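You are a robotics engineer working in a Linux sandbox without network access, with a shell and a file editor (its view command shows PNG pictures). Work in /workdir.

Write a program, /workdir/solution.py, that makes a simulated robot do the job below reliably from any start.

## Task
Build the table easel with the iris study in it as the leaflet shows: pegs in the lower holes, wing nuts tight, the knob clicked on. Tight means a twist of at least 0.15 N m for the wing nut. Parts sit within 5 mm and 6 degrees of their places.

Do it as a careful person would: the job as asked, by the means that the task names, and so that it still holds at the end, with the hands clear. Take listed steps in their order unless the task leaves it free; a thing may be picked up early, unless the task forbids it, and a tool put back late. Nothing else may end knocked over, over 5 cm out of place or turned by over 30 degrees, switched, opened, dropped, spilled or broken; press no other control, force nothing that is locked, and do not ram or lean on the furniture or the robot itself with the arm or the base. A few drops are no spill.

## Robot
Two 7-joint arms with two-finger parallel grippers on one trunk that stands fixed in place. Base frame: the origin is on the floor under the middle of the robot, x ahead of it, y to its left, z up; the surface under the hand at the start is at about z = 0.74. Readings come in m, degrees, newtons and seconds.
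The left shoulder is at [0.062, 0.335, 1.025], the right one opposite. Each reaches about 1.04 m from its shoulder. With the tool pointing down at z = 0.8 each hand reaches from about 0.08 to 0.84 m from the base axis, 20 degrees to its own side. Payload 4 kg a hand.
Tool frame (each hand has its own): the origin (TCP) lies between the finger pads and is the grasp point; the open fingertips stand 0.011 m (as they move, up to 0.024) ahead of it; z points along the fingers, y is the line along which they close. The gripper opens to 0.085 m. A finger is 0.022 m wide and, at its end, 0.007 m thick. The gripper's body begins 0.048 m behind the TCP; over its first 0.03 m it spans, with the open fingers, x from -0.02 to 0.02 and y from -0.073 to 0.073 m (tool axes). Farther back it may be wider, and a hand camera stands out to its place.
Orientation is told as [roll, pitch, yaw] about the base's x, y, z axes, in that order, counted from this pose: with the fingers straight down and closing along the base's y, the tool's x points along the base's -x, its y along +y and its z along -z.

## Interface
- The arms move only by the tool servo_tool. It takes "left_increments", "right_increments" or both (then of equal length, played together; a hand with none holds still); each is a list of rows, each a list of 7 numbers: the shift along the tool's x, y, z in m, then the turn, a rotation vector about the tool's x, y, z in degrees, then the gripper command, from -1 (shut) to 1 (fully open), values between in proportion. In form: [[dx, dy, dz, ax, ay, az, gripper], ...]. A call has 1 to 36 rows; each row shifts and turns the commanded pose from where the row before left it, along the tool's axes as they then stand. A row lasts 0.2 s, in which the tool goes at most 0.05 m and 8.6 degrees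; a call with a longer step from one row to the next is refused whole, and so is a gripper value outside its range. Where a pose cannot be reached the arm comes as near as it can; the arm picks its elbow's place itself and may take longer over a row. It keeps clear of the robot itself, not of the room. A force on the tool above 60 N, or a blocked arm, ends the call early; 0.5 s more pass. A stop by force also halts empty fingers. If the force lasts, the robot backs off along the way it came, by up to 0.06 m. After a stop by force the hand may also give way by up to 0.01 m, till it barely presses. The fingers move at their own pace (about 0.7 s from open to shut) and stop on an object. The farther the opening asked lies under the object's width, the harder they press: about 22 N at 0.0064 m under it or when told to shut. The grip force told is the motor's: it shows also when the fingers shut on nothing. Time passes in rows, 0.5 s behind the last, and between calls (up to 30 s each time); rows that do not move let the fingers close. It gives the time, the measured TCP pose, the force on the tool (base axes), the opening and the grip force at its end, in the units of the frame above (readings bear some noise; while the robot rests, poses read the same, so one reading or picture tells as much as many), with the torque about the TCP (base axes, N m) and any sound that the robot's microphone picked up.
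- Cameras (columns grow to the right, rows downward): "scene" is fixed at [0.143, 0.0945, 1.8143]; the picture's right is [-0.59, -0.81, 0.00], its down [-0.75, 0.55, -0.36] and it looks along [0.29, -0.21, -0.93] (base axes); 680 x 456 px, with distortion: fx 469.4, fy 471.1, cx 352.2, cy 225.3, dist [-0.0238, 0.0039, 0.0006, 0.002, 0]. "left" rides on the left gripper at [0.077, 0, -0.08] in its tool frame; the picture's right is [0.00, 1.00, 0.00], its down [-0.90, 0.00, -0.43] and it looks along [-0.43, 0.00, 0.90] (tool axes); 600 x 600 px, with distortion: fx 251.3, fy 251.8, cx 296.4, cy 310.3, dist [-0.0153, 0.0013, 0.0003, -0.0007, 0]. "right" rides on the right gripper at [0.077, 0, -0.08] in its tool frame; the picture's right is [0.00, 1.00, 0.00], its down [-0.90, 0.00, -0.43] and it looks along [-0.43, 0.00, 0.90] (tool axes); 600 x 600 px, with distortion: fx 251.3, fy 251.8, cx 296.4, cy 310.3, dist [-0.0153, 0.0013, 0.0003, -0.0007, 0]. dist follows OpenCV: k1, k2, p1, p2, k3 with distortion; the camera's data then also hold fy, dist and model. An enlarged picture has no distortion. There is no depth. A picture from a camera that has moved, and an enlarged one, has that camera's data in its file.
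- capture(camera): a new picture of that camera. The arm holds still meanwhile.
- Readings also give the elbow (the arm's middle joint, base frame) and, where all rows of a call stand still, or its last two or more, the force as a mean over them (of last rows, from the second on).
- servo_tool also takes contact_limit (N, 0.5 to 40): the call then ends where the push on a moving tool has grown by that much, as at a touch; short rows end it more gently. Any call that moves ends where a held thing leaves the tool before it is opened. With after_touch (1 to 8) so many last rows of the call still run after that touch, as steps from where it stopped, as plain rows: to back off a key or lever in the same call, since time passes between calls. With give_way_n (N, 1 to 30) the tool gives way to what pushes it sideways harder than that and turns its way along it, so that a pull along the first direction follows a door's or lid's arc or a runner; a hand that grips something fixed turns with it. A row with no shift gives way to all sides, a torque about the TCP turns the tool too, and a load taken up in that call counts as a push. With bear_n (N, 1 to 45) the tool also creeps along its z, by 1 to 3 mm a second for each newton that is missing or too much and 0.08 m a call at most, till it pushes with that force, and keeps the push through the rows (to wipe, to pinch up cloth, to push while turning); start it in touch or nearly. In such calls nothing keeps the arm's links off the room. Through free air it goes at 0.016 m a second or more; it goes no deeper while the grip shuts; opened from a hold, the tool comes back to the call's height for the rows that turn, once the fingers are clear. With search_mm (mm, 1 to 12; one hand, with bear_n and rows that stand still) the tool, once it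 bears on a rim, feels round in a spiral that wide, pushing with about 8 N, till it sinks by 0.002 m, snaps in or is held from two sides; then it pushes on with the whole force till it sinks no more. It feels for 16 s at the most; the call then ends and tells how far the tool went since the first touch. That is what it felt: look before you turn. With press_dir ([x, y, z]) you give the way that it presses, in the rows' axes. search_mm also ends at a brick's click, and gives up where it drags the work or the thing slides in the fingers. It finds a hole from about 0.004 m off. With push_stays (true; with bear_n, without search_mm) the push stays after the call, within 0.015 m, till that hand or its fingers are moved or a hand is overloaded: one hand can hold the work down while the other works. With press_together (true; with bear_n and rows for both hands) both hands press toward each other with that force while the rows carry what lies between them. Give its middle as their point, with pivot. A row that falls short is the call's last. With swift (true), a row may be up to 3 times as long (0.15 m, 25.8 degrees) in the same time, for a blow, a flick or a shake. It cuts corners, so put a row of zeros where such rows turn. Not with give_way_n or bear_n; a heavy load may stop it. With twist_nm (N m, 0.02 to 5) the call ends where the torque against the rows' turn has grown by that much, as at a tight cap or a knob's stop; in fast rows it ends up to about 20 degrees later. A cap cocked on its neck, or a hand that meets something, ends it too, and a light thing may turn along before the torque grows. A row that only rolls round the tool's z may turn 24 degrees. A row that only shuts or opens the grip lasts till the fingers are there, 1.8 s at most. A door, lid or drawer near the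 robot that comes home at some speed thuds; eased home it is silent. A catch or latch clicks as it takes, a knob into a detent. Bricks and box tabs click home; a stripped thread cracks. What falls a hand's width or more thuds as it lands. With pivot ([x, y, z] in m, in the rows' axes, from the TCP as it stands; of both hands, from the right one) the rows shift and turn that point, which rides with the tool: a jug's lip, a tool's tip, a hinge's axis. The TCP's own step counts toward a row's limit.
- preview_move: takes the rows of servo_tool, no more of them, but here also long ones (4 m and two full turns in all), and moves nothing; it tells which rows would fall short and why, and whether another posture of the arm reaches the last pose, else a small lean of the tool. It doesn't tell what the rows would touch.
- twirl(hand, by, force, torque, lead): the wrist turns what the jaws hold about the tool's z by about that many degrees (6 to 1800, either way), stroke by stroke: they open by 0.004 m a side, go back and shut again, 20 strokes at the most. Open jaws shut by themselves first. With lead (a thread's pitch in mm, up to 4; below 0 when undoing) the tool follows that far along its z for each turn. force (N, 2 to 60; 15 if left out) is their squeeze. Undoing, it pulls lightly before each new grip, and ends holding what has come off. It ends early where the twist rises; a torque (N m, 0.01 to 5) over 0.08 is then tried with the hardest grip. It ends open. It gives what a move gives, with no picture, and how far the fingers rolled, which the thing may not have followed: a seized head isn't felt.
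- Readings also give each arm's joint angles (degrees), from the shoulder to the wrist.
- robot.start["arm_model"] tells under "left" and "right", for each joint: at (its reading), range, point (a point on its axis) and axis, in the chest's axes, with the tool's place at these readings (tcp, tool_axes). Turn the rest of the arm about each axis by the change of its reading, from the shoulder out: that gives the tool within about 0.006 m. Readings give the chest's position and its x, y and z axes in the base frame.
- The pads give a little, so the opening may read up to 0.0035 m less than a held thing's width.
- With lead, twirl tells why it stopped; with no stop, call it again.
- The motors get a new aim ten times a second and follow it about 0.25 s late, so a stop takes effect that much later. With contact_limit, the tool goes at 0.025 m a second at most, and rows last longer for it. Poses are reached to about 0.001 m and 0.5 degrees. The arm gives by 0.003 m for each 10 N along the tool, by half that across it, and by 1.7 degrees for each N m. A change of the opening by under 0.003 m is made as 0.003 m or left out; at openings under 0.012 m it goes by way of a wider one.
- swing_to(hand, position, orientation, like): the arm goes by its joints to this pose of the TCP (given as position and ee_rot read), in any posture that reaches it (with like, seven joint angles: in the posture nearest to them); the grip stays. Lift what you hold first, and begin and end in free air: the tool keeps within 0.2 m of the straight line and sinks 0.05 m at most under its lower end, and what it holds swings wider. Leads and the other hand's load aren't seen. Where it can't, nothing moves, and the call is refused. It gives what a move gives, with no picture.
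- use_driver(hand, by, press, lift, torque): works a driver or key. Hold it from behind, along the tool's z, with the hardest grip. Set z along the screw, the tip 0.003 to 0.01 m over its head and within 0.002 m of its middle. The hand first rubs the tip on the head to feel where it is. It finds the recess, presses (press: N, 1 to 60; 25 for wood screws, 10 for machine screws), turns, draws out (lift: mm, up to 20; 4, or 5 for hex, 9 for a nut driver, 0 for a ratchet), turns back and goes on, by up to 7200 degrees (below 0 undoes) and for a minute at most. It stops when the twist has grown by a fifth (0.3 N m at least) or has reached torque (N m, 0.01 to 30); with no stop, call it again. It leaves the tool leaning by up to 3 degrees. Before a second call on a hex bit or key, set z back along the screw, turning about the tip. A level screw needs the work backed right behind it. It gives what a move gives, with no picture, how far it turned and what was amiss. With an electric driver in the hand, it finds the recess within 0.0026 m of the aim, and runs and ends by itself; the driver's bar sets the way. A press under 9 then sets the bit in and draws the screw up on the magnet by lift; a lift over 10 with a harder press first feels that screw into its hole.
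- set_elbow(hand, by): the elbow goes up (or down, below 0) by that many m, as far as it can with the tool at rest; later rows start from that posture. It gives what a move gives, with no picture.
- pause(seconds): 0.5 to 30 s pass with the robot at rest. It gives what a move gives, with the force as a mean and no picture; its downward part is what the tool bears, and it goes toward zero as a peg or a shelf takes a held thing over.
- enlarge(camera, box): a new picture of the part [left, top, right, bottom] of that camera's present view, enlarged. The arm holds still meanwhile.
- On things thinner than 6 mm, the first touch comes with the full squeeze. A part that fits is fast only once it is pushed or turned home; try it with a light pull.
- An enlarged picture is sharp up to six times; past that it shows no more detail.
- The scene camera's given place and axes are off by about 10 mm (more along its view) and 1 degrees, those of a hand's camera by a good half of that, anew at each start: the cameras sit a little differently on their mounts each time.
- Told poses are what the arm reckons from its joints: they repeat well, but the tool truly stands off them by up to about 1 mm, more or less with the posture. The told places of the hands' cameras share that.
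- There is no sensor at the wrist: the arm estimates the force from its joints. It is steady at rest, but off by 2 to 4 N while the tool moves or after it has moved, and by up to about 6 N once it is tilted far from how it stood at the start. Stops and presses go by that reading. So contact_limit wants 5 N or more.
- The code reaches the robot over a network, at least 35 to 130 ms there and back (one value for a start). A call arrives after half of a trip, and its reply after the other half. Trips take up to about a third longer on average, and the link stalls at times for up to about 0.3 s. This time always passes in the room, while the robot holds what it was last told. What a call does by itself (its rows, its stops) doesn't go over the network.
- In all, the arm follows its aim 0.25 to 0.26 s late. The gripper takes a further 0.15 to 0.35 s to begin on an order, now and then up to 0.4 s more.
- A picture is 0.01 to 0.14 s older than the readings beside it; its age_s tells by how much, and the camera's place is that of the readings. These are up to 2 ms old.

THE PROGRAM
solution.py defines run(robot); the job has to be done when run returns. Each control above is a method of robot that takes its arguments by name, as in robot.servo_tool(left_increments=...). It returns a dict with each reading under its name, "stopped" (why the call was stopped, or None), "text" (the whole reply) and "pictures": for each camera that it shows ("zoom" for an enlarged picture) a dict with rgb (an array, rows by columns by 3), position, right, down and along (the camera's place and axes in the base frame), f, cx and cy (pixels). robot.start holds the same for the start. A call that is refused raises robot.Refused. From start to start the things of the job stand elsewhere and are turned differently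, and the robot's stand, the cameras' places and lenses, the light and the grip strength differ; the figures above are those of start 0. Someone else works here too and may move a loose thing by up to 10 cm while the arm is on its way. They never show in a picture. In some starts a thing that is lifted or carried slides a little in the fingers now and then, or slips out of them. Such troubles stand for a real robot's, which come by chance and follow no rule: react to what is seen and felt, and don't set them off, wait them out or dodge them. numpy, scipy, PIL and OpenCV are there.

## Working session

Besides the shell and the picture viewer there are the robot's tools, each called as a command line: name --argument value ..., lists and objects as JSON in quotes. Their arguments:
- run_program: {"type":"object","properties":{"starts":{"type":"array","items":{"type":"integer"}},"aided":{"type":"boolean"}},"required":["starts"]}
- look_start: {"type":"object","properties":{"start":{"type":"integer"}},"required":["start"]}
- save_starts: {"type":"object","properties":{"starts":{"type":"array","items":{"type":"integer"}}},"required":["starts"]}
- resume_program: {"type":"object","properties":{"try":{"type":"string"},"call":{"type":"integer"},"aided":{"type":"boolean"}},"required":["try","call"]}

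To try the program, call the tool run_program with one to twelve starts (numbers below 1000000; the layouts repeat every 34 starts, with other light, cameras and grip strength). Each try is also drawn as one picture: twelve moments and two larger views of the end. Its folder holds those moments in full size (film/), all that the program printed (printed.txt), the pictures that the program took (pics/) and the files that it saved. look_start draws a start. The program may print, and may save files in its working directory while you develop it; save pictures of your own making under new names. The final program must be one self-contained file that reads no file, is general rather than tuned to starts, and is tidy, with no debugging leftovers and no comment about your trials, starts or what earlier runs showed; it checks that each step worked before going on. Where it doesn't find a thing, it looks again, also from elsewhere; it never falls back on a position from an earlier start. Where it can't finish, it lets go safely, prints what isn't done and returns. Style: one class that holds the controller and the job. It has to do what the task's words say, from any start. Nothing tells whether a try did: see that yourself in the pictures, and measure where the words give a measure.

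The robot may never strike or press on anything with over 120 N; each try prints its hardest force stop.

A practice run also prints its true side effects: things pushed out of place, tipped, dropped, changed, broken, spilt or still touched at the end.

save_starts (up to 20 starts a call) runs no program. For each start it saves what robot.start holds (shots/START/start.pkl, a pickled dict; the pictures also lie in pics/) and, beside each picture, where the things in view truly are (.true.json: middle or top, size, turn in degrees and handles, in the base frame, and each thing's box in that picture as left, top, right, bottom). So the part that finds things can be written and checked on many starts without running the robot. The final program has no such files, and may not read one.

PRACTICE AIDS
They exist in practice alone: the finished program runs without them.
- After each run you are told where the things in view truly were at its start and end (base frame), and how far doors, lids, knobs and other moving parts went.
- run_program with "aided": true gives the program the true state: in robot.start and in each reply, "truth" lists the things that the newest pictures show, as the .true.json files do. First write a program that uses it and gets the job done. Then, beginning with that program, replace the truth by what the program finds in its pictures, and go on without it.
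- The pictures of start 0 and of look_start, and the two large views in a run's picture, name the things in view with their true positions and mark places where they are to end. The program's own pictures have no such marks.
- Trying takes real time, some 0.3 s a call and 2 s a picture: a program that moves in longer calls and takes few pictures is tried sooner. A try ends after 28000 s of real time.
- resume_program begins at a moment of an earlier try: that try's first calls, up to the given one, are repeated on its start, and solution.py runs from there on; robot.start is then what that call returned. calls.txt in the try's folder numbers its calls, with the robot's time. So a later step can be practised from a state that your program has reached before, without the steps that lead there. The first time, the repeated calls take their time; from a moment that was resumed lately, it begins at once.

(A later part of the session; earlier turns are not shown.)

run_program --starts '[30,31,32,24]' --aided true

```text
start 30: the program ran to its end; ended at 1103 s after 545 calls; force stops 0; side effects: easel peg0 on the floor; picture: runs/047_start30/film.png
truly, at the start (base frame, m): weighted easel sole middle [0.702, 0.084, 0.754], turned 118.0 degrees; easel foot middle [0.563, 0.174, 0.766], turned 123.0 degrees; easel upright middle [0.551, 0.25, 0.749], turned -47.0 degrees; ledge peg middle [0.618, 0.018, 0.747], turned -50.0 degrees; easel foot middle [0.778, -0.051, 0.766], turned -50.0 degrees; easel upright middle [0.889, -0.045, 0.749], turned -42.0 degrees; ledge peg middle [0.565, -0.015, 0.747], turned -48.0 degrees; picture ledge middle [0.916, -0.203, 0.748], turned 125.0 degrees; top rail middle [0.716, -0.212, 0.746], turned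 -16.0 degrees; easel mast middle [0.484, 0.249, 0.752], turned -135.0 degrees; iris study middle [0.708, 0.271, 0.819], turned -74.0 degrees; picture clamp middle [0.769, 0.176, 0.749], turned -12.0 degrees; brush trough middle [0.435, 0.271, 0.748], turned -138.0 degrees; wing nut middle [0.704, -0.048, 0.746], turned -149.0 degrees; wing nut middle [0.591, 0.054, 0.746], turned 131.0 degrees; mast knob middle [0.337, 0.156, 0.748], turned -35.0 degrees
truly, at the end (base frame, m): weighted easel sole middle [0.702, 0.084, 0.754], turned 118.0 degrees; easel foot middle [0.558, 0.175, 0.766], turned 115.0 degrees; easel upright middle [0.552, 0.248, 0.749], turned -49.0 degrees; easel foot middle [0.793, -0.06, 0.766], turned -45.0 degrees; easel upright middle [0.889, -0.046, 0.749], turned -42.0 degrees; ledge peg middle [0.571, -0.022, 0.747], turned 133.0 degrees; picture ledge middle [0.898, -0.185, 0.757], turned 124.0 degrees; top rail middle [0.704, -0.158, 0.746], turned -15.0 degrees; easel mast middle [0.883, -0.28, 0.745], turned -139.0 degrees; iris study middle [0.708, 0.271, 0.819], turned -74.0 degrees; picture clamp middle [0.751, 0.181, 0.749], turned -37.0 degrees; brush trough middle [0.435, 0.271, 0.748], turned -138.0 degrees; wing nut middle [0.704, -0.048, 0.746], turned -149.0 degrees; wing nut middle [0.591, 0.054, 0.746], turned 131.0 degrees; mast knob middle [0.301, 0.16, 0.748], turned -58.0 degrees
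.08  0.  ] ([0.883, -0.28, 0.745], -139.0, 90)
[985 #493] NO RIGHTING mast
[992 #495]   look foot mark 0.82 True share 0.87 scores [92, 36, -8, -15] up [-0.  0.  1.] moved [-0.38  0.26] 0.0 true [-0.23 -0.74  0.  ]
[992 #495]   verify left 
[992 #496]   verify scene (sole 1.00), foot 0.85, (foot 0.85), upright 0.77, (upright 0.76), peg 0.82, trough 0.79, ledge 0.54, rail 0.91, nut 0.85, nut 0.89, mast 0.91, (study 0.00), (clamp 0.00), (knob 1.00)
[1003 #502]   LOSE foot drop
[1003 #502] DROP foot [ 0.78 -0.05  0.83]
[1003 #503]   detect left 0.72 [('foot', [0.793, -0.06, 0.766])] cpu 1.55
[1012 #505]   detect scene 0.72 [] cpu 0.58
[1025 #510]   detect right 0.72 [] cpu 0.47
[1025 #510]   detect left 0.66 [] cpu 0.36
[1030 #512]   detect scene 0.66 [] cpu 0.65
[1030 #513]   detect scene 0.66 [] cpu 0.44
[1030 #514]   detect scene 0.66 [] cpu 0.57
[1030 #515]   detect scene 0.66 [] cpu 0.53
[1030 #516]   detect scene 0.66 [] cpu 0.45
[1030 #517]   detect scene 0.66 [] cpu 0.27
[1030 #518]   detect scene 0.66 [] cpu 0.64
[1030 #519]   detect scene 0.66 [] cpu 0.55
[1040 #521]   detect right 0.66 [] cpu 0.45
[1042 #523]   detect right 0.66 [] cpu 0.32
[1051 #526]   detect left 0.66 [] cpu 0.45
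[1053 #528]   detect left 0.66 [] cpu 0.4
[1061 #531]   detect right 0.66 [] cpu 0.34
[1063 #533]   detect right 0.66 [] cpu 0.13
[1071 #536]   detect left 0.66 [] cpu 0.36
[1074 #538]   detect left 0.66 [] cpu 0.24
[1074 #539] RESULT foot up [-0.  0.  1.] err [ 0.25 -0.44  0.  ] ([0.793, -0.06, 0.766], -45.0, 0)
[1083 #541]     swing 2 right [ -30.    2.   11.   92.   -0.   86. -149.] -> [ -7.  40.  15.  58. -29.  68. -46.] off [-1. -0. -2. -0.  2. -0. -1.] 
[1089 #542]     swing 2 right [ -8.  40.  13.  57. -27.  67. -47.] -> [ 15.  78.  20.  24. -57.  49.  57.] off [-0.  0. -2. -0.  2. -0. -0.] 
[1089 #543]   look upright mark 0.86 True share 1.0 scores [47, 32, 46, 56] up [-1. -0. -0.] moved [-0.02  0.01] 0.02 true [13.99 16.4   0.  ]
[1089 #543]   verify right 
[1089 #543] TROUBLE the upright lies otherwise than it seemed
[1097 #544]     swing 2 right [ 15.  78.  18.  23. -55.  49.  57.] -> [-13.  40.   9.  57. -27.  68. -46.] off [-0. -0. -0.  0.  0. -0.  0.] 
[1103 #545]     swing 2 right [-13.  40.   9.  58. -27.  68. -46.] -> [ -40.    2.    0.   92.    0.   86. -150.] off [ 6. -0.  6.  0. -0. -0.  0.] 
Not done: sole, foot, foot, upright, upright, peg, peg, trough, ledge, rail, nut, nut, mast, study, clamp, knob.
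[1103 #545] END cpu 235.94 wall 1009.65 MB 315

start 31: the program ran to its end; ended at 661 s after 395 calls; force stops 0; side effects: none; picture: runs/047_start31/film.png
truly, at the start (base frame, m): weighted easel sole middle [0.602, 0.052, 0.754], turned -48.0 degrees; easel foot middle [0.569, 0.229, 0.766], turned -53.0 degrees; easel upright middle [0.451, 0.232, 0.749], turned -50.0 degrees; ledge peg middle [0.52, -0.042, 0.747], turned -69.0 degrees; easel foot middle [0.475, -0.088, 0.766], turned -145.0 degrees; easel upright middle [0.799, -0.043, 0.749], turned -48.0 degrees; ledge peg middle [0.7, -0.081, 0.747], turned -54.0 degrees; picture ledge middle [0.956, -0.105, 0.748], turned 110.0 degrees; top rail middle [0.776, -0.24, 0.746], turned -18.0 degrees; easel mast middle [0.543, 0.27, 0.752], turned -135.0 degrees; iris study middle [0.628, 0.13, 0.819], turned -43.0 degrees; picture clamp middle [0.29, 0.166, 0.749], turned -9.0 degrees; brush trough middle [0.453, 0.333, 0.748], turned 52.0 degrees; wing nut middle [0.758, 0.023, 0.746], turned 42.0 degrees; wing nut middle [0.633, -0.11, 0.746], turned 146.0 degrees; mast knob middle [0.407, 0.086, 0.748], turned 113.0 degrees
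truly, at the end (base frame, m): weighted easel sole middle [0.602, 0.052, 0.754], turned -48.0 degrees; easel foot middle [0.591, 0.203, 0.755], turned -39.0 degrees; easel upright middle [0.448, 0.213, 0.749], turned -47.0 degrees; ledge peg middle [0.469, 0.036, 0.747], turned 82.0 degrees; easel foot middle [0.479, -0.066, 0.766], turned -149.0 degrees; easel upright middle [0.757, -0.033, 0.749], turned -15.0 degrees; ledge peg middle [0.742, -0.143, 0.747], turned 159.0 degrees; picture ledge middle [0.908, -0.106, 0.748], turned 114.0 degrees; top rail middle [0.775, -0.237, 0.746], turned -11.0 degrees; easel mast middle [0.579, 0.321, 0.767], turned -100.0 degrees; iris study middle [0.628, 0.13, 0.819], turned -43.0 degrees; picture clamp middle [0.319, 0.111, 0.749], turned -6.0 degrees; brush trough middle [0.453, 0.333, 0.748], turned 52.0 degrees; wing nut middle [0.759, 0.025, 0.746], turned 43.0 degrees; wing nut middle [0.634, -0.112, 0.746], turned 145.0 degrees; mast knob middle [0.448, 0.122, 0.748], turned 119.0 degrees
.66 [] cpu 0.21
[553 #330]   detect right 0.66 [] cpu 0.27
[556 #332]   detect right 0.66 [] cpu 0.19
[559 #334]   detect right 0.66 [] cpu 0.17
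[561 #336]   detect right 0.66 [] cpu 0.36
[569 #340]   detect left 0.66 [] cpu 0.53
[576 #343]   detect right 0.66 [] cpu 0.58
[583 #346]   detect left 0.66 [] cpu 0.91
[583 #347] RESULT rail up [-0.  0.  1.] err [-0.96  1.95  0.  ] ([0.775, -0.237, 0.746], -11.0, 0)
[590 #350]   look upright mark 0.93 True share 0.93 scores [112, 66, 27, 48] up [-0. -1.  0.] moved [-0.24 -0.15] 0.14 true [-0.92  2.66 -0.  ]
[590 #350]   verify right 
[590 #351]   verify scene sole 0.73, foot 0.85, (upright 0.00), upright 0.91, (peg 0.00), peg 0.40, trough 0.94, (ledge 0.92), rail 0.85, (nut 0.71), (nut 0.00), mast 0.85, study 0.83, clamp 0.83, (knob 1.00)
[600 #356]     call servo_tool ['guarded', 'drop'] F [ 0.3  2.3 -1.5] None [] ['right hand out of reach, approached as far as the arm can: row 2 (row 2: joint 4 at its end (1 is at the shoulder); short by 0.009 m and 2.0 degrees)']
[601 #357]     call servo_tool ['guarded', 'drop', 'set_jaws'] F [ 0.3  2.1 -0.7] None ['heard: thud'] []
[601 #357]   LOSE upright drop
[601 #357] DROP upright [ 0.77 -0.04  0.85]
[601 #358]   detect right 0.72 [('upright', [0.758, -0.035, 0.749])] cpu 1.03
[606 #360]   detect scene 0.72 [] cpu 0.71
[615 #365]   detect right 0.72 [] cpu 0.23
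[615 #365]   detect right 0.66 [] cpu 0.21
[619 #367]   detect scene 0.66 [] cpu 0.58
[619 #368]   detect scene 0.66 [] cpu 0.38
[619 #369]   detect scene 0.66 [] cpu 0.69
[619 #370]   detect scene 0.66 [] cpu 0.8
[619 #371]   detect scene 0.66 [] cpu 0.4
[619 #372]   detect scene 0.66 [] cpu 0.25
[619 #373]   detect scene 0.66 [] cpu 0.65
[619 #374]   detect scene 0.66 [] cpu 0.79
[627 #375]     OFF ['look_around', 'bring', 'travel', 'run_through'] 3.43 0.62 F [-0.8  1.3 -0.6] [20.6 58.   4.5 35.8 -8.2 67.4 72.9] time: 627.4
[627 #376]   detect right 0.66 [] cpu 0.16
[630 #378]   detect right 0.66 [] cpu 0.26
[636 #381]   detect left 0.66 [] cpu 0.62
[639 #383]   detect left 0.66 [] cpu 0.48
[642 #385]   detect left 0.66 [] cpu 0.17
[650 #388]   detect right 0.66 [] cpu 0.21
[655 #391]   detect left 0.66 [] cpu 0.86
[658 #393]   detect left 0.66 [] cpu 0.63
[658 #394] RESULT upright up [1. 0. 0.] err [-1.04  1.88  0.  ] ([0.757, -0.033, 0.749], -15.0, 90)
Not done: sole, foot, foot, upright, upright, peg, peg, trough, ledge, rail, nut, nut, mast, study, clamp, knob.
[661 #395] END cpu 131.48 wall 640.56 MB 321

start 32: the program ran to its end; ended at 1169 s after 652 calls; force stops 0; side effects: easel peg1 on the floor; picture: runs/047_start32/film.png
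truly, at the start (base frame, m): weighted easel sole middle [0.517, -0.153, 0.754], turned -85.0 degrees; easel foot middle [0.472, 0.018, 0.766], turned -95.0 degrees; easel upright middle [0.51, 0.081, 0.749], turned -89.0 degrees; ledge peg middle [0.338, -0.089, 0.747], turned -102.0 degrees; easel foot middle [0.567, -0.51, 0.766], turned 152.0 degrees; easel upright middle [0.505, -0.335, 0.749], turned -78.0 degrees; ledge peg middle [0.309, -0.198, 0.747], turned -62.0 degrees; picture ledge middle [0.363, -0.471, 0.748], turned -156.0 degrees; top rail middle [0.32, -0.309, 0.746], turned 128.0 degrees; easel mast middle [0.561, 0.134, 0.752], turned -179.0 degrees; iris study middle [0.632, -0.022, 0.819], turned -70.0 degrees; picture clamp middle [0.354, 0.099, 0.749], turned 83.0 degrees; brush trough middle [0.516, 0.184, 0.748], turned 3.0 degrees; wing nut middle [0.274, 0.044, 0.746], turned -168.0 degrees; wing nut middle [0.633, -0.268, 0.746], turned -23.0 degrees; mast knob middle [0.42, -0.119, 0.748], turned 11.0 degrees
truly, at the end (base frame, m): weighted easel sole middle [0.517, -0.153, 0.754], turned -85.0 degrees; easel foot middle [0.444, -0.011, 0.755], turned -15.0 degrees; easel upright middle [0.502, 0.001, 0.774], turned -24.0 degrees; ledge peg middle [0.33, -0.094, 0.747], turned -103.0 degrees; easel foot middle [0.58, -0.16, 0.766], turned -180.0 degrees; easel upright middle [0.482, -0.306, 0.755], turned -79.0 degrees; picture ledge middle [0.403, -0.443, 0.748], turned -157.0 degrees; top rail middle [0.361, -0.25, 0.746], turned 107.0 degrees; easel mast middle [0.595, 0.123, 0.745], turned 66.0 degrees; iris study middle [0.632, -0.022, 0.819], turned -70.0 degrees; picture clamp middle [0.363, 0.023, 0.749], turned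 95.0 degrees; brush trough middle [0.76, 0.099, 0.748], turned 100.0 degrees; wing nut middle [0.285, 0.041, 0.746], turned -169.0 degrees; wing nut middle [0.633, -0.268, 0.746], turned -23.0 degrees; mast knob middle [0.419, -0.12, 0.751], turned 11.0 degrees
   detect scene 0.66 [] cpu 1.68
[1049 #587]   detect scene 0.66 [] cpu 1.68
[1049 #588]   detect scene 0.66 [] cpu 0.94
[1049 #589]   detect scene 0.66 [] cpu 1.42
[1066 #591]   detect right 0.66 [] cpu 1.91
[1070 #593]   detect right 0.66 [('upright', [0.477, -0.306, 0.749])] cpu 2.09
[1075 #594]     swing 3 right [-24.  42. -41.  71.  27.  76.  75.] -> [ 14.  16. -20. 107.   6.  58.  83.] off [-0. -0. -1. -0.  0.  0. -0.] 
[1075 #595]   detect right 0.66 [] cpu 0.77
[1078 #597]   detect right 0.66 [] cpu 0.68
[1082 #599]   detect right 0.66 [] cpu 0.25
[1084 #601]   detect right 0.66 [] cpu 0.29
[1090 #602]     swing 3 right [-22.  40.   7.  65.  -5.  76.  58.] -> [-105.   13.  -80.   90.   13.   88.  115.] off [ 0. -1.  2.  0. -1. -0.  1.] 
[1092 #604]   detect left 0.66 [] cpu 0.6
[1095 #606]   detect left 0.66 [] cpu 0.66
[1095 #607] RESULT upright up [ 1. -0. -0.] err [4.59 0.38 6.  ] ([0.482, -0.306, 0.755], -79.0, 94)
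[1102 #609]   look nut mark 0.93 True share 0.9 scores [52, 21] up [-0.  1.  0.] moved [-0.21 -1.92] 0.21 true [ 0.8   0.06 -0.5 ]
[1102 #610]   verify scene sole 0.64, (foot 0.59), foot 0.87, upright 0.75, (peg 0.00), trough 0.95, ledge 0.97, rail 0.92, (nut 0.00), nut 0.87, mast 0.91, study 0.88, (clamp 0.00), (knob 0.00)
[1112 #616]   LOSE nut drop
[1112 #616] DROP nut [0.28 0.03 0.82]
[1112 #617]   detect left 0.72 [('nut', [0.284, 0.041, 0.746])] cpu 1.26
[1118 #619]   detect scene 0.72 [] cpu 0.98
[1126 #624]   detect left 0.72 [] cpu 0.75
[1126 #624]   detect left 0.66 [] cpu 0.74
[1131 #626]   detect scene 0.66 [] cpu 0.95
[1131 #627]   detect scene 0.66 [] cpu 1.0
[1131 #628]   detect scene 0.66 [] cpu 0.95
[1131 #629]   detect scene 0.66 [] cpu 1.08
[1131 #630]   detect scene 0.66 [] cpu 0.8
[1131 #631]   detect scene 0.66 [] cpu 0.6
[1131 #632]   detect scene 0.66 [] cpu 0.47
[1131 #633]   detect scene 0.66 [] cpu 0.49
[1141 #635]   detect left 0.66 [] cpu 0.58
[1143 #637]   detect left 0.66 [] cpu 0.59
[1147 #639]   detect left 0.66 [] cpu 0.57
[1150 #641]   detect left 0.66 [] cpu 0.65
[1157 #644]   detect right 0.66 [] cpu 0.55
[1159 #646]   detect right 0.66 [] cpu 0.47
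[1162 #648]   detect right 0.66 [] cpu 0.34
[1165 #650]   detect right 0.66 [] cpu 0.15
[1165 #651] RESULT nut up [ 0.    0.86 -0.52] err [ 0.65 -0.23  0.3 ] ([0.285, 0.041, 0.746], -169.0, 119)
Not done: sole, foot, foot, upright, upright, peg, peg, trough, ledge, rail, nut, nut, mast, study, clamp, knob.
[1169 #652] END cpu 232.95 wall 1107.55 MB 317

start 24: the program ran to its end; ended at 729 s after 438 calls; force stops 0; side effects: none; picture: runs/047_start24/film.png
truly, at the start (base frame, m): weighted easel sole middle [0.656, -0.065, 0.754], turned -48.0 degrees; easel foot middle [0.562, 0.055, 0.766], turned -42.0 degrees; easel upright middle [0.543, 0.101, 0.749], turned -45.0 degrees; ledge peg middle [0.54, -0.162, 0.747], turned -28.0 degrees; easel foot middle [0.778, -0.163, 0.766], turned -33.0 degrees; easel upright middle [0.889, -0.155, 0.749], turned -50.0 degrees; ledge peg middle [0.575, -0.224, 0.747], turned -53.0 degrees; picture ledge middle [0.965, -0.27, 0.748], turned -130.0 degrees; top rail middle [0.713, -0.344, 0.746], turned -57.0 degrees; easel mast middle [0.474, 0.099, 0.752], turned -133.0 degrees; iris study middle [0.758, 0.065, 0.819], turned -40.0 degrees; picture clamp middle [0.465, -0.052, 0.749], turned 115.0 degrees; brush trough middle [0.437, 0.129, 0.748], turned 47.0 degrees; wing nut middle [0.693, -0.016, 0.746], turned -53.0 degrees; wing nut middle [0.607, -0.121, 0.746], turned 157.0 degrees; mast knob middle [0.315, 0.048, 0.748], turned -49.0 degrees
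truly, at the end (base frame, m): weighted easel sole middle [0.656, -0.065, 0.754], turned -48.0 degrees; easel foot middle [0.562, 0.055, 0.766], turned -42.0 degrees; easel upright middle [0.545, 0.1, 0.749], turned -44.0 degrees; ledge peg middle [0.542, -0.169, 0.747], turned -27.0 degrees; easel foot middle [0.757, -0.157, 0.766], turned -31.0 degrees; easel upright middle [0.889, -0.155, 0.749], turned -50.0 degrees; ledge peg middle [0.585, -0.238, 0.747], turned 118.0 degrees; picture ledge middle [0.931, -0.259, 0.748], turned -120.0 degrees; top rail middle [0.702, -0.32, 0.746], turned -57.0 degrees; easel mast middle [0.469, 0.102, 0.752], turned 105.0 degrees; iris study middle [0.758, 0.065, 0.819], turned -40.0 degrees; picture clamp middle [0.47, -0.055, 0.749], turned 110.0 degrees; brush trough middle [0.493, 0.064, 0.757], turned 56.0 degrees; wing nut middle [0.706, 0.026, 0.746], turned 20.0 degrees; wing nut middle [0.593, -0.149, 0.746], turned -62.0 degrees; mast knob middle [0.364, -0.022, 0.751], turned 10.0 degrees
 [0.93, -0.258, 0.748])] cpu 1.81
[615 #361]   detect scene 0.72 [] cpu 0.56
[626 #366]   detect right 0.72 [] cpu 0.14
[626 #366]   detect right 0.66 [] cpu 0.11
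[632 #368]   detect scene 0.66 [] cpu 0.27
[632 #369]   detect scene 0.66 [] cpu 0.31
[632 #370]   detect scene 0.66 [] cpu 0.37
[632 #371]   detect scene 0.66 [] cpu 0.31
[632 #372]   detect scene 0.66 [] cpu 0.59
[632 #373]   detect scene 0.66 [] cpu 0.62
[632 #374]   detect scene 0.66 [] cpu 0.51
[632 #375]   detect scene 0.66 [] cpu 0.52
[640 #377]   detect right 0.66 [] cpu 0.15
[643 #379]   detect right 0.66 [] cpu 0.13
[645 #381]   detect right 0.66 [] cpu 0.24
[647 #383]   detect right 0.66 [] cpu 0.16
[650 #385]   detect right 0.66 [] cpu 0.39
[653 #387]   detect right 0.66 [] cpu 0.37
[660 #390]   detect left 0.66 [] cpu 0.5
[663 #392]   detect left 0.66 [] cpu 0.71
[663 #393] RESULT ledge up [0. 0. 1.] err [ 0.5  -0.88  0.  ] ([0.931, -0.259, 0.748], -120.0, 0)
[666 #395]   look mast mark 0.85 True share 0.99 scores [78, 75] up [ 1.  0. -0.] moved [-0.02  0.13] 0.02 true [0.25 0.49 0.  ]
[666 #395]   verify left 
[666 #396]   verify scene sole 0.69, foot 0.91, foot 0.82, upright 0.96, upright 0.56, peg 0.73, peg 0.60, ledge 0.92, rail 0.99, nut 0.85, nut 0.73, mast 0.77, study 0.92, clamp 0.89, (knob 0.75)
[676 #402]   LOSE mast drop
[676 #402] DROP mast [0.47 0.1  0.81]
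[676 #403]   detect left 0.72 [('mast', [0.47, 0.101, 0.752])] cpu 1.0
[680 #405]   detect scene 0.72 [] cpu 0.6
[690 #410]   detect left 0.72 [] cpu 0.68
[690 #410]   detect left 0.66 [] cpu 0.68
[694 #412]   detect scene 0.66 [] cpu 0.54
[694 #413]   detect scene 0.66 [] cpu 0.56
[694 #414]   detect scene 0.66 [] cpu 0.6
[694 #415]   detect scene 0.66 [] cpu 0.62
[694 #416]   detect scene 0.66 [] cpu 0.38
[694 #417]   detect scene 0.66 [] cpu 0.25
[694 #418]   detect scene 0.66 [] cpu 0.27
[694 #419]   detect scene 0.66 [] cpu 0.29
[702 #421]   detect left 0.66 [] cpu 0.69
[704 #423]   detect left 0.66 [] cpu 0.51
[711 #426]   detect right 0.66 [] cpu 0.25
[713 #428]   detect right 0.66 [] cpu 0.15
[716 #430]   detect right 0.66 [] cpu 0.31
[719 #432]   detect right 0.66 [] cpu 0.14
[721 #434]   detect right 0.66 [] cpu 0.15
[724 #436]   detect right 0.66 [] cpu 0.14
[724 #437] RESULT mast up [1. 0. 0.] err [-0.79  0.53  0.  ] ([0.469, 0.102, 0.752], 105.0, 90)
Not done: sole, foot, foot, upright, upright, peg, peg, trough, ledge, rail, nut, nut, mast, study, clamp, knob.
[729 #438] END cpu 149.97 wall 708.25 MB 349
```

```bash
cd /workdir; ls; ls src dev; wc -l src/*; grep "DROP\|RESULT\|RIGHT\|handed\|TROUBLE\|Traceback" runs/047_start*/printed.txt | cut -c1-230
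```

```text
build.sh
dev
old
pics
runs
shots
solution.py
src
start0
dev:
aid.py
base.py
calibtest.py
census.py
crop.py
dbg1.py
dbg2.py
drop.py
exp1.py
exp2.py
lab.py
load.py
log.py
meas.pkl
measure.py
measure2.py
mon.sh
mont.py
nutstat.py
oracle.py
picmap.py
plotlay.py
resurvey.py
shapes_p.py
show.sh
smoke.py
stats.py
sub.py
synth.py
t1.py
t2.py
t_arm.py
truth.py
tumble.py

src:
a_geom.py
b_arm.py
c_vision.py
d_parts.py
e_find.py
m_class.py
n_move.py
o_plan.py
p_look.py
q_calib.py
r_survey.py
s_handle.py
t_job.py
   199 src/a_geom.py
   205 src/b_arm.py
   184 src/c_vision.py
   205 src/d_parts.py
   210 src/e_find.py
   113 src/m_class.py
   204 src/n_move.py
   459 src/o_plan.py
   106 src/p_look.py
    96 src/q_calib.py
   255 src/r_survey.py
   653 src/s_handle.py
   125 src/t_job.py
  3014 total
runs/047_start24/printed.txt:[80 #28] DROP foot [ 0.78 -0.16  0.82]
runs/047_start24/printed.txt:[80 #30] RESULT foot up [-0.  0.  1.] err [ 0.89 -0.18  0.  ] ([0.757, -0.157, 0.766], -31.0, 0)
runs/047_start24/printed.txt:[96 #39] DROP nut [ 0.69 -0.02  0.8 ]
runs/047_start24/printed.txt:[96 #41] RESULT nut up [ 0.    0.86 -0.52] err [1.23 1.01 0.3 ] ([0.706, 0.026, 0.746], 20.0, 119)
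runs/047_start24/printed.txt:[112 #51] DROP ledge [ 0.96 -0.27  0.81]
runs/047_start24/printed.txt:[112 #53] RESULT ledge up [0. 0. 1.] err [ 0.22 -1.27  0.  ] ([0.964, -0.271, 0.748], -127.0, 0)
runs/047_start24/printed.txt:[126 #62] DROP rail [ 0.7  -0.32  0.85]
runs/047_start24/printed.txt:[126 #64] RESULT rail up [0. 0. 1.] err [ 0.25 -1.    0.  ] ([0.702, -0.32, 0.746], -57.0, 0)
runs/047_start24/printed.txt:[141 #73] DROP peg [ 0.54 -0.16  0.86]
runs/047_start24/printed.txt:[141 #75] RESULT peg up [0. 1. 0.] err [1.01 0.89 0.  ] ([0.542, -0.169, 0.747], -27.0, 90)
runs/047_start24/printed.txt:[154 #84] DROP peg [ 0.58 -0.22  0.85]
runs/047_start24/printed.txt:[154 #86] RESULT peg up [-0.  1.  0.] err [-1.13  0.03  0.  ] ([0.585, -0.238, 0.747], 118.0, 90)
runs/047_start24/printed.txt:[174 #96] DROP trough [0.47 0.09 0.82]
runs/047_start24/printed.txt:[226 #132] RESULT trough NOT FOUND ([0.493, 0.064, 0.757], 56.0, 142)
runs/047_start24/printed.txt:[236 #135] TROUBLE the upright is not where it was
runs/047_start24/printed.txt:[304 #179] DROP clamp [ 0.47 -0.05  0.8 ]
runs/047_start24/printed.txt:[366 #217] RESULT clamp up [0. 0. 1.] err [-0.02  0.99  0.  ] ([0.47, -0.055, 0.749], 110.0, 0)
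runs/047_start24/printed.txt:[386 #227] DROP nut [ 0.61 -0.12  0.81]
runs/047_start24/printed.txt:[450 #265] RESULT nut up [-0.  1. -0.] err [ 0.08  1.23 -0.5 ] ([0.593, -0.149, 0.746], -62.0, 90)
runs/047_start24/printed.txt:[465 #274] DROP knob [0.37 0.02 0.86]
runs/047_start24/printed.txt:[528 #312] RESULT knob up [0. 0. 1.] err [1.04 4.1  3.  ] ([0.364, -0.022, 0.751], 10.0, 90)
runs/047_start24/printed.txt:[537 #315] TROUBLE the upright is not where it was
runs/047_start24/printed.txt:[608 #358] DROP ledge [ 0.93 -0.24  0.82]
runs/047_start24/printed.txt:[663 #393] RESULT ledge up [0. 0. 1.] err [ 0.5  -0.88  0.  ] ([0.931, -0.259, 0.748], -120.0, 0)
runs/047_start24/printed.txt:[676 #402] DROP mast [0.47 0.1  0.81]
runs/047_start24/printed.txt:[724 #437] RESULT mast up [1. 0. 0.] err [-0.79  0.53  0.  ] ([0.469, 0.102, 0.752], 105.0, 90)
runs/047_start30/printed.txt:[85 #30] DROP ledge [ 0.89 -0.19  0.83]
runs/047_start30/printed.txt:[165 #67] RESULT ledge NOT FOUND ([0.898, -0.185, 0.757], 124.0, 6)
runs/047_start30/printed.txt:[179 #76] DROP peg [0.61 0.04 0.86]
runs/047_start30/printed.txt:[258 #114] RESULT peg up [0. 1. 0.] err [-0.83 -1.79  0.  ] ([0.571, -0.022, 0.747], 133.0, 90)
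runs/047_start30/printed.txt:[265 #118] TROUBLE the peg is not where it was
runs/047_start30/printed.txt:[361 #160] TROUBLE the peg is not where it was
runs/047_start30/printed.txt:[469 #206] DROP clamp [0.73 0.16 0.87]
runs/047_start30/printed.txt:[527 #233] RESULT clamp up [-0.  0.  1.] err [-1.53 -0.35  0.  ] ([0.751, 0.181, 0.749], -37.0, 0)
runs/047_start30/printed.txt:[548 #243] DROP rail [ 0.7  -0.17  0.86]
runs/047_start30/printed.txt:[548 #245] RESULT rail up [-0.  0.  1.] err [-1.51 -0.82  0.  ] ([0.704, -0.158, 0.746], -16.0, 0)
runs/047_start30/printed.txt:[558 #249] TROUBLE the peg is not where it was
runs/047_start30/printed.txt:[638 #294] DROP knob [0.34 0.16 0.81]
runs/047_start30/printed.txt:[691 #329] RESULT knob up [0. 0. 1.] err [-0.6  -0.24 -0.  ] ([0.301, 0.16, 0.748], -58.0, 0)
runs/047_start30/printed.txt:[711 #339] DROP mast [0.5  0.23 0.83]
runs/047_start30/printed.txt:[762 #374] RESULT mast up [ 0.  1. -0.] err [-0.2  -0.24  0.  ] ([0.489, 0.232, 0.745], -52.0, 90)
runs/047_start30/printed.txt:[762 #374] RIGHT mast right 4.67 True
runs/047_start30/printed.txt:[817 #393]   handed; F [-0.4  0.4 -0.3] [-0.4 -2.8  0.7]
runs/047_start30/printed.txt:[835 #401] RIGHTED mast [1. 0. 0.] [-0.87 -0.62  0.  ]
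runs/047_start30/printed.txt:[854 #411] DROP foot [0.57 0.17 0.82]
runs/047_start30/printed.txt:[910 #447] RESULT foot up [0. 0. 1.] err [-0.47 -0.37  0.  ] ([0.558, 0.175, 0.766], 115.0, 0)
runs/047_start30/printed.txt:[925 #456] DROP mast [ 0.85 -0.3   0.84]
runs/047_start30/printed.txt:[985 #493] RESULT mast up [ 0.  1. -0.] err [-0.31 -1.08  0.  ] ([0.883, -0.28, 0.745], -139.0, 90)
runs/047_start30/printed.txt:[985 #493] NO RIGHTING mast
runs/047_start30/printed.txt:[1003 #502] DROP foot [ 0.78 -0.05  0.83]
runs/047_start30/printed.txt:[1074 #539] RESULT foot up [-0.  0.  1.] err [ 0.25 -0.44  0.  ] ([0.793, -0.06, 0.766], -45.0, 0)
runs/047_start30/printed.txt:[1089 #543] TROUBLE the upright lies otherwise than it seemed
runs/047_start31/printed.txt:[73 #28] DROP foot [ 0.49 -0.06  0.88]
runs/047_start31/printed.txt:[73 #30] RESULT foot up [0. 0. 1.] err [-1.62  1.37  0.  ] ([0.479, -0.066, 0.766], -149.0, 0)
runs/047_start31/printed.txt:[94 #40] DROP upright [0.46 0.22 0.88]
runs/047_start31/printed.txt:[94 #42] RESULT upright up [ 0. -1. -0.] err [-1.6   0.08  0.  ] ([0.45, 0.211, 0.749], -50.0, 90)
runs/047_start31/printed.txt:[107 #51] DROP knob [0.41 0.09 0.81]
runs/047_start31/printed.txt:[107 #53] RESULT knob up [0. 0. 1.] err [-1.35  0.1   0.  ] ([0.448, 0.122, 0.748], 119.0, 0)
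runs/047_start31/printed.txt:[131 #63] DROP ledge [ 0.96 -0.11  0.8 ]
runs/047_start31/printed.txt:[137 #67] RESULT ledge up [-0. -0.  1.] err [-1.74  2.76  0.  ] ([0.942, -0.093, 0.748], 115.0, 0)
runs/047_start31/printed.txt:[151 #76] DROP peg [ 0.69 -0.07  0.85]
runs/047_start31/printed.txt:[164 #85] RESULT peg up [-0.  1. -0.] err [-1.03  3.    0.  ] ([0.742, -0.143, 0.747], 159.0, 90)
runs/047_start31/printed.txt:[180 #95] DROP mast [0.54 0.26 0.88]
runs/047_start31/printed.txt:[180 #97] RESULT mast up [ 1.  0. -0.] err [-0.86  0.09  0.  ] ([0.538, 0.251, 0.752], -49.0, 90)
runs/047_start31/printed.txt:[202 #107] DROP ledge [ 0.92 -0.09  0.83]
runs/047_start31/printed.txt:[209 #112] RESULT ledge up [0. 0. 1.] err [-1.89  2.45  0.  ] ([0.908, -0.106, 0.748], 114.0, 0)
runs/047_start31/printed.txt:[222 #118] TROUBLE the fingers met something on their way to the clamp
runs/047_start31/printed.txt:[230 #123] TROUBLE the clamp is not where it was
runs/047_start31/printed.txt:[249 #135] DROP peg [0.54 0.03 0.88]
runs/047_start31/printed.txt:[249 #137] RESULT peg up [0. 1. 0.] err [ 0.87 10.31  0.  ] ([0.469, 0.036, 0.747], 82.0, 90)
runs/047_start31/printed.txt:[264 #147] DROP foot [0.57 0.23 0.82]
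runs/047_start31/printed.txt:[319 #183] RESULT foot NOT FOUND ([0.591, 0.203, 0.755], 115.0, 90)
runs/047_start31/printed.txt:[336 #192] DROP nut [0.76 0.02 0.82]
runs/047_start31/printed.txt:[392 #229] RESULT nut up [0. 1. 0.] err [-1.5   0.69 -0.5 ] ([0.759, 0.025, 0.746], 43.0, 119)
runs/047_start31/printed.txt:[405 #238] DROP mast [0.54 0.25 0.82]
runs/047_start31/printed.txt:[454 #273] RESULT mast up [ 0.  1. -0.] err [-0.7   0.74  0.  ] ([0.533, 0.26, 0.745], -46.0, 90)
runs/047_start31/printed.txt:[454 #273] RIGHT mast right 5.75 True
runs/047_start31/printed.txt:[493 #291]   handed; F [4.4 2.1 0.6] [2.3 0.5 4.4]
runs/047_start31/printed.txt:[509 #300] RIGHTED mast [1. 0. 0.] [-1.6   1.53 15.  ]
runs/047_start31/printed.txt:[526 #309] DROP rail [ 0.78 -0.24  0.8 ]
runs/047_start31/printed.txt:[583 #347] RESULT rail up [-0.  0.  1.] err [-0.96  1.95  0.  ] ([0.775, -0.237, 0.746], -11.0, 0)
runs/047_start31/printed.txt:[601 #357] DROP upright [ 0.77 -0.04  0.85]
runs/047_start31/printed.txt:[658 #394] RESULT upright up [1. 0. 0.] err [-1.04  1.88  0.  ] ([0.757, -0.033, 0.749], -15.0, 90)
runs/047_start32/printed.txt:[86 #29] DROP trough [0.52 0.19 0.8 ]
runs/047_start32/printed.txt:[86 #31] RESULT trough up [-0. -0.  1.] err [ 0.63 -0.75  0.  ] ([0.515, 0.187, 0.748], 8.0, 0)
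runs/047_start32/printed.txt:[86 #31] RIGHT trough right 5.19 True
runs/047_start32/printed.txt:[124 #48]   handed; F [ 1.  -0.1  0.3] [ 0.9 -0.7 -1. ]
runs/047_start32/printed.txt:[139 #56] RIGHTED trough [0. 0. 1.] [1.96 1.26 0.  ]
runs/047_start32/printed.txt:[154 #65] DROP knob [ 0.42 -0.12  0.81]
runs/047_start32/printed.txt:[154 #67] RESULT knob up [0. 0. 1.] err [-1.83  2.58  3.  ] ([0.419, -0.12, 0.751], 11.0, 90)
runs/047_start32/printed.txt:[169 #76] DROP rail [ 0.37 -0.26  0.82]
runs/047_start32/printed.txt:[169 #78] RESULT rail up [0. 0. 1.] err [-0.11 -0.35  0.  ] ([0.361, -0.25, 0.746], 107.0, 0)
runs/047_start32/printed.txt:[174 #81] TROUBLE the peg is not where it was
runs/047_start32/printed.txt:[191 #93] DROP trough [ 0.62 -0.6   0.8 ]
runs/047_start32/printed.txt:[191 #95] RESULT trough up [0. 0. 1.] err [ 1.05 -0.37  0.  ] ([0.621, -0.597, 0.748], 32.0, 0)
runs/047_start32/printed.txt:[191 #95] RIGHT trough left 5.5 True
runs/047_start32/printed.txt:[228 #112]   handed; F [-0.2 -1.9 -0.3] [-0.1  0.4 -2.6]
runs/047_start32/printed.txt:[243 #120] RIGHTED trough [-0.  0.  1.] [ 0.24 -1.41  0.  ]
runs/047_start32/printed.txt:[265 #130] DROP foot [ 0.54 -0.46  0.84]
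runs/047_start32/printed.txt:[265 #132] RESULT foot up [-1. -0. -0.] err [ 1.05 -0.65  0.  ] ([0.516, -0.453, 0.755], -9.0, 90)
runs/047_start32/printed.txt:[265 #132] RIGHT foot left 5.59 True
runs/047_start32/printed.txt:[296 #148]   handed; F [-2.7 -1.4  1.8] [ 2.7  0.8 -3.8]
runs/047_start32/printed.txt:[314 #156] RIGHTED foot [0. 0. 1.] [ 0.2 -1.   0. ]
runs/047_start32/printed.txt:[333 #166] DROP ledge [ 0.38 -0.41  0.87]
runs/047_start32/printed.txt:[333 #168] RESULT ledge up [0. 0. 1.] err [0.43 0.24 0.  ] ([0.396, -0.429, 0.748], -158.0, 0)
runs/047_start32/printed.txt:[346 #177] DROP ledge [ 0.4  -0.43  0.81]
runs/047_start32/printed.txt:[346 #179] RESULT ledge up [0. 0. 1.] err [ 1.47 -0.52  0.  ] ([0.403, -0.443, 0.748], -157.0, 0)
runs/047_start32/printed.txt:[363 #188] DROP foot [ 0.46 -0.05  0.85]
runs/047_start32/printed.txt:[418 #223] RESULT foot NOT FOUND ([0.444, -0.011, 0.755], -63.0, 90)
runs/047_start32/printed.txt:[434 #232] DROP mast [0.56 0.12 0.88]
runs/047_start32/printed.txt:[490 #267] RESULT mast up [-0.  1.  0.] err [ 0.04 -0.67  0.  ] ([0.538, 0.159, 0.745], -96.0, 90)
runs/047_start32/printed.txt:[490 #267] RIGHT mast right 6.19 True
runs/047_start32/printed.txt:[529 #284]   handed; F [-1.6 -2.4  0.6] [ 1.3 -1.8 -0.1]
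runs/047_start32/printed.txt:[544 #292] RIGHTED mast [1. 0. 0.] [ 0.2  -0.73  0.  ]
runs/047_start32/printed.txt:[568 #304] DROP upright [0.49 0.01 0.85]
runs/047_start32/printed.txt:[627 #340] RESULT upright up [1. 0. 0.] err [ 1.89  0.13 25.  ] ([0.502, 0.001, 0.774], -24.0, 108)
runs/047_start32/printed.txt:[644 #349] DROP mast [0.6  0.14 0.82]
runs/047_start32/printed.txt:[702 #386] RESULT mast up [0. 1. 0.] err [-6.92  2.62  0.  ] ([0.595, 0.123, 0.745], 66.0, 90)
runs/047_start32/printed.txt:[702 #386] RIGHT mast right 5.95 True
runs/047_start32/printed.txt:[716 #389] TROUBLE the upright is not where it was
runs/047_start32/printed.txt:[795 #433] DROP clamp [0.37 0.04 0.87]
runs/047_start32/printed.txt:[841 #467] RESULT clamp up [0. 0. 1.] err [ 0.75 -0.56  0.  ] ([0.363, 0.023, 0.749], 95.0, 0)
runs/047_start32/printed.txt:[858 #477] DROP peg [ 0.28 -0.19  0.81]
runs/047_start32/printed.txt:[929 #516] RESULT peg NOT FOUND ([0.338, -0.089, 0.747], -102.0, 90)
runs/047_start32/printed.txt:[947 #526] DROP peg [ 0.34 -0.09  0.82]
runs/047_start32/printed.txt:[1012 #563] RESULT peg up [-0.  1.  0.] err [-0.62 -0.68  0.  ] ([0.33, -0.094, 0.747], -103.0, 90)
runs/047_start32/printed.txt:[1025 #572] DROP upright [ 0.48 -0.31  0.84]
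runs/047_start32/printed.txt:[1095 #607] RESULT upright up [ 1. -0. -0.] err [4.59 0.38 6.  ] ([0.482, -0.306, 0.755], -79.0, 94)
runs/047_start32/printed.txt:[1112 #616] DROP nut [0.28 0.03 0.82]
runs/047_start32/printed.txt:[1165 #651] RESULT nut up [ 0.    0.86 -0.52] err [ 0.65 -0.23  0.3 ] ([0.285, 0.041, 0.746], -169.0, 119)
```

```bash
cd /workdir; cat dev/drop.py; cat build.sh
```

```text
_Logged=EaselBuilder
class EaselBuilder(_Logged):
    def true_of(s,p,near):
        T=[k for k in s.truth if TRUE_NAMES.get(k['name'])==p.name]
        k=min(T,key=lambda k:np.linalg.norm(k['centre']-near)) if T else None
        return k and (k['centre'],k['yaw'],k['tilt'])
    def guarded(s,f,*a):
        try: return f(*a)
        except Trouble as e:
            s.log('TROUBLE',e)
            try: s.back_off()
            except Trouble as e: s.log('TROUBLE2',e)
        except Exception: s.bug()
    def righten(s,p):
        fixed=s.obstacles(p); step=LEAFLET[s.last_use(p)]
        m=first_of(s.passing(p,step,k,fixed) for k in s.picks(p,fixed) if len(k.index)) if not p.sort.small else s.clearing(p)
        if m is None: s.log('NO RIGHTING',p.name); return
        s.log('RIGHT',p.name,m.hand.name,float(m.cost),bool(m.giving))
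        (s.hand_over if m.giving else s.pick)(m)
        if m.giving: s.log('  handed; F',*[s.reading(h,'force') for h in s.hands])
        s.lay(m.hand,m.goal,m.tool,m.place,m.lean); s.log('RIGHTED',p.name,p.pose[2,:3],s.terr(p))
    def drop(s,p,rng):
        m=s.clearing(p)
        if m is None: return
        s.pick(m); h=m.hand
        if rng.random()<.5:
            way=unit((s.site[:3,3]-h.aim[:3,3])*(1,1,0))*rng.uniform(0,.08)+UP*rng.uniform(0,.06)
        else: way=-UP*rng.uniform(0,.025)
        to=about(s.centre(p)+way,nudge([0,0,0,*rng.normal(0,.15,2),0]))@moved(h.aim,way)
        if clearance(np.concatenate([placed(hand_boxes(h.width,.01),to),placed(p.sort.form.hull,to@h.hold)],1),s.obstacles(p))[0]>.005: s.go(h,to)
        h.load=None; s.set_jaws(h,h.width+.012); near=s.centre(p); s.lose(p); s.log('DROP',p.name,near)
        s.search(); dump_state(s,f'drop{s.calls}.pkl')
        s.picture(None)
        if p.pose is None: s.log('RESULT',p.name,'NOT FOUND',s.true_of(p,near)); return
        s.log('RESULT',p.name,'up',p.pose[2,:3],'err',s.terr(p),s.true_of(p,s.centre(p)))
        if p.pose[2,:3]@p.sort.rests[0][2,:3]<.8 and p.name!='upright' or p.name=='trough': s.righten(p)
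    def build(s):
        rng=np.random.default_rng(int(s.scene.told[0,3]*1e4)%1000)
        try:
            s.spent[0]=1; s.survey(); s.choose_site()
            for i in rng.permutation([1,2,3,4,5,6,7,7,8,8,9,10,11,12,12,14,15]):
                if s.parts[i].pose is not None: s.guarded(s.drop,s.parts[i],rng)
                if any(p.last is not None for p in s.missing()): s.guarded(s.search)
        except Quit: pass
#!/bin/bash
# usage: build.sh [dev files...]
cd /workdir; cat src/[a-z]_*.py "$@" > solution.py; python3 -c "import ast;ast.parse(open('/workdir/solution.py').read())"; wc -l solution.py
```

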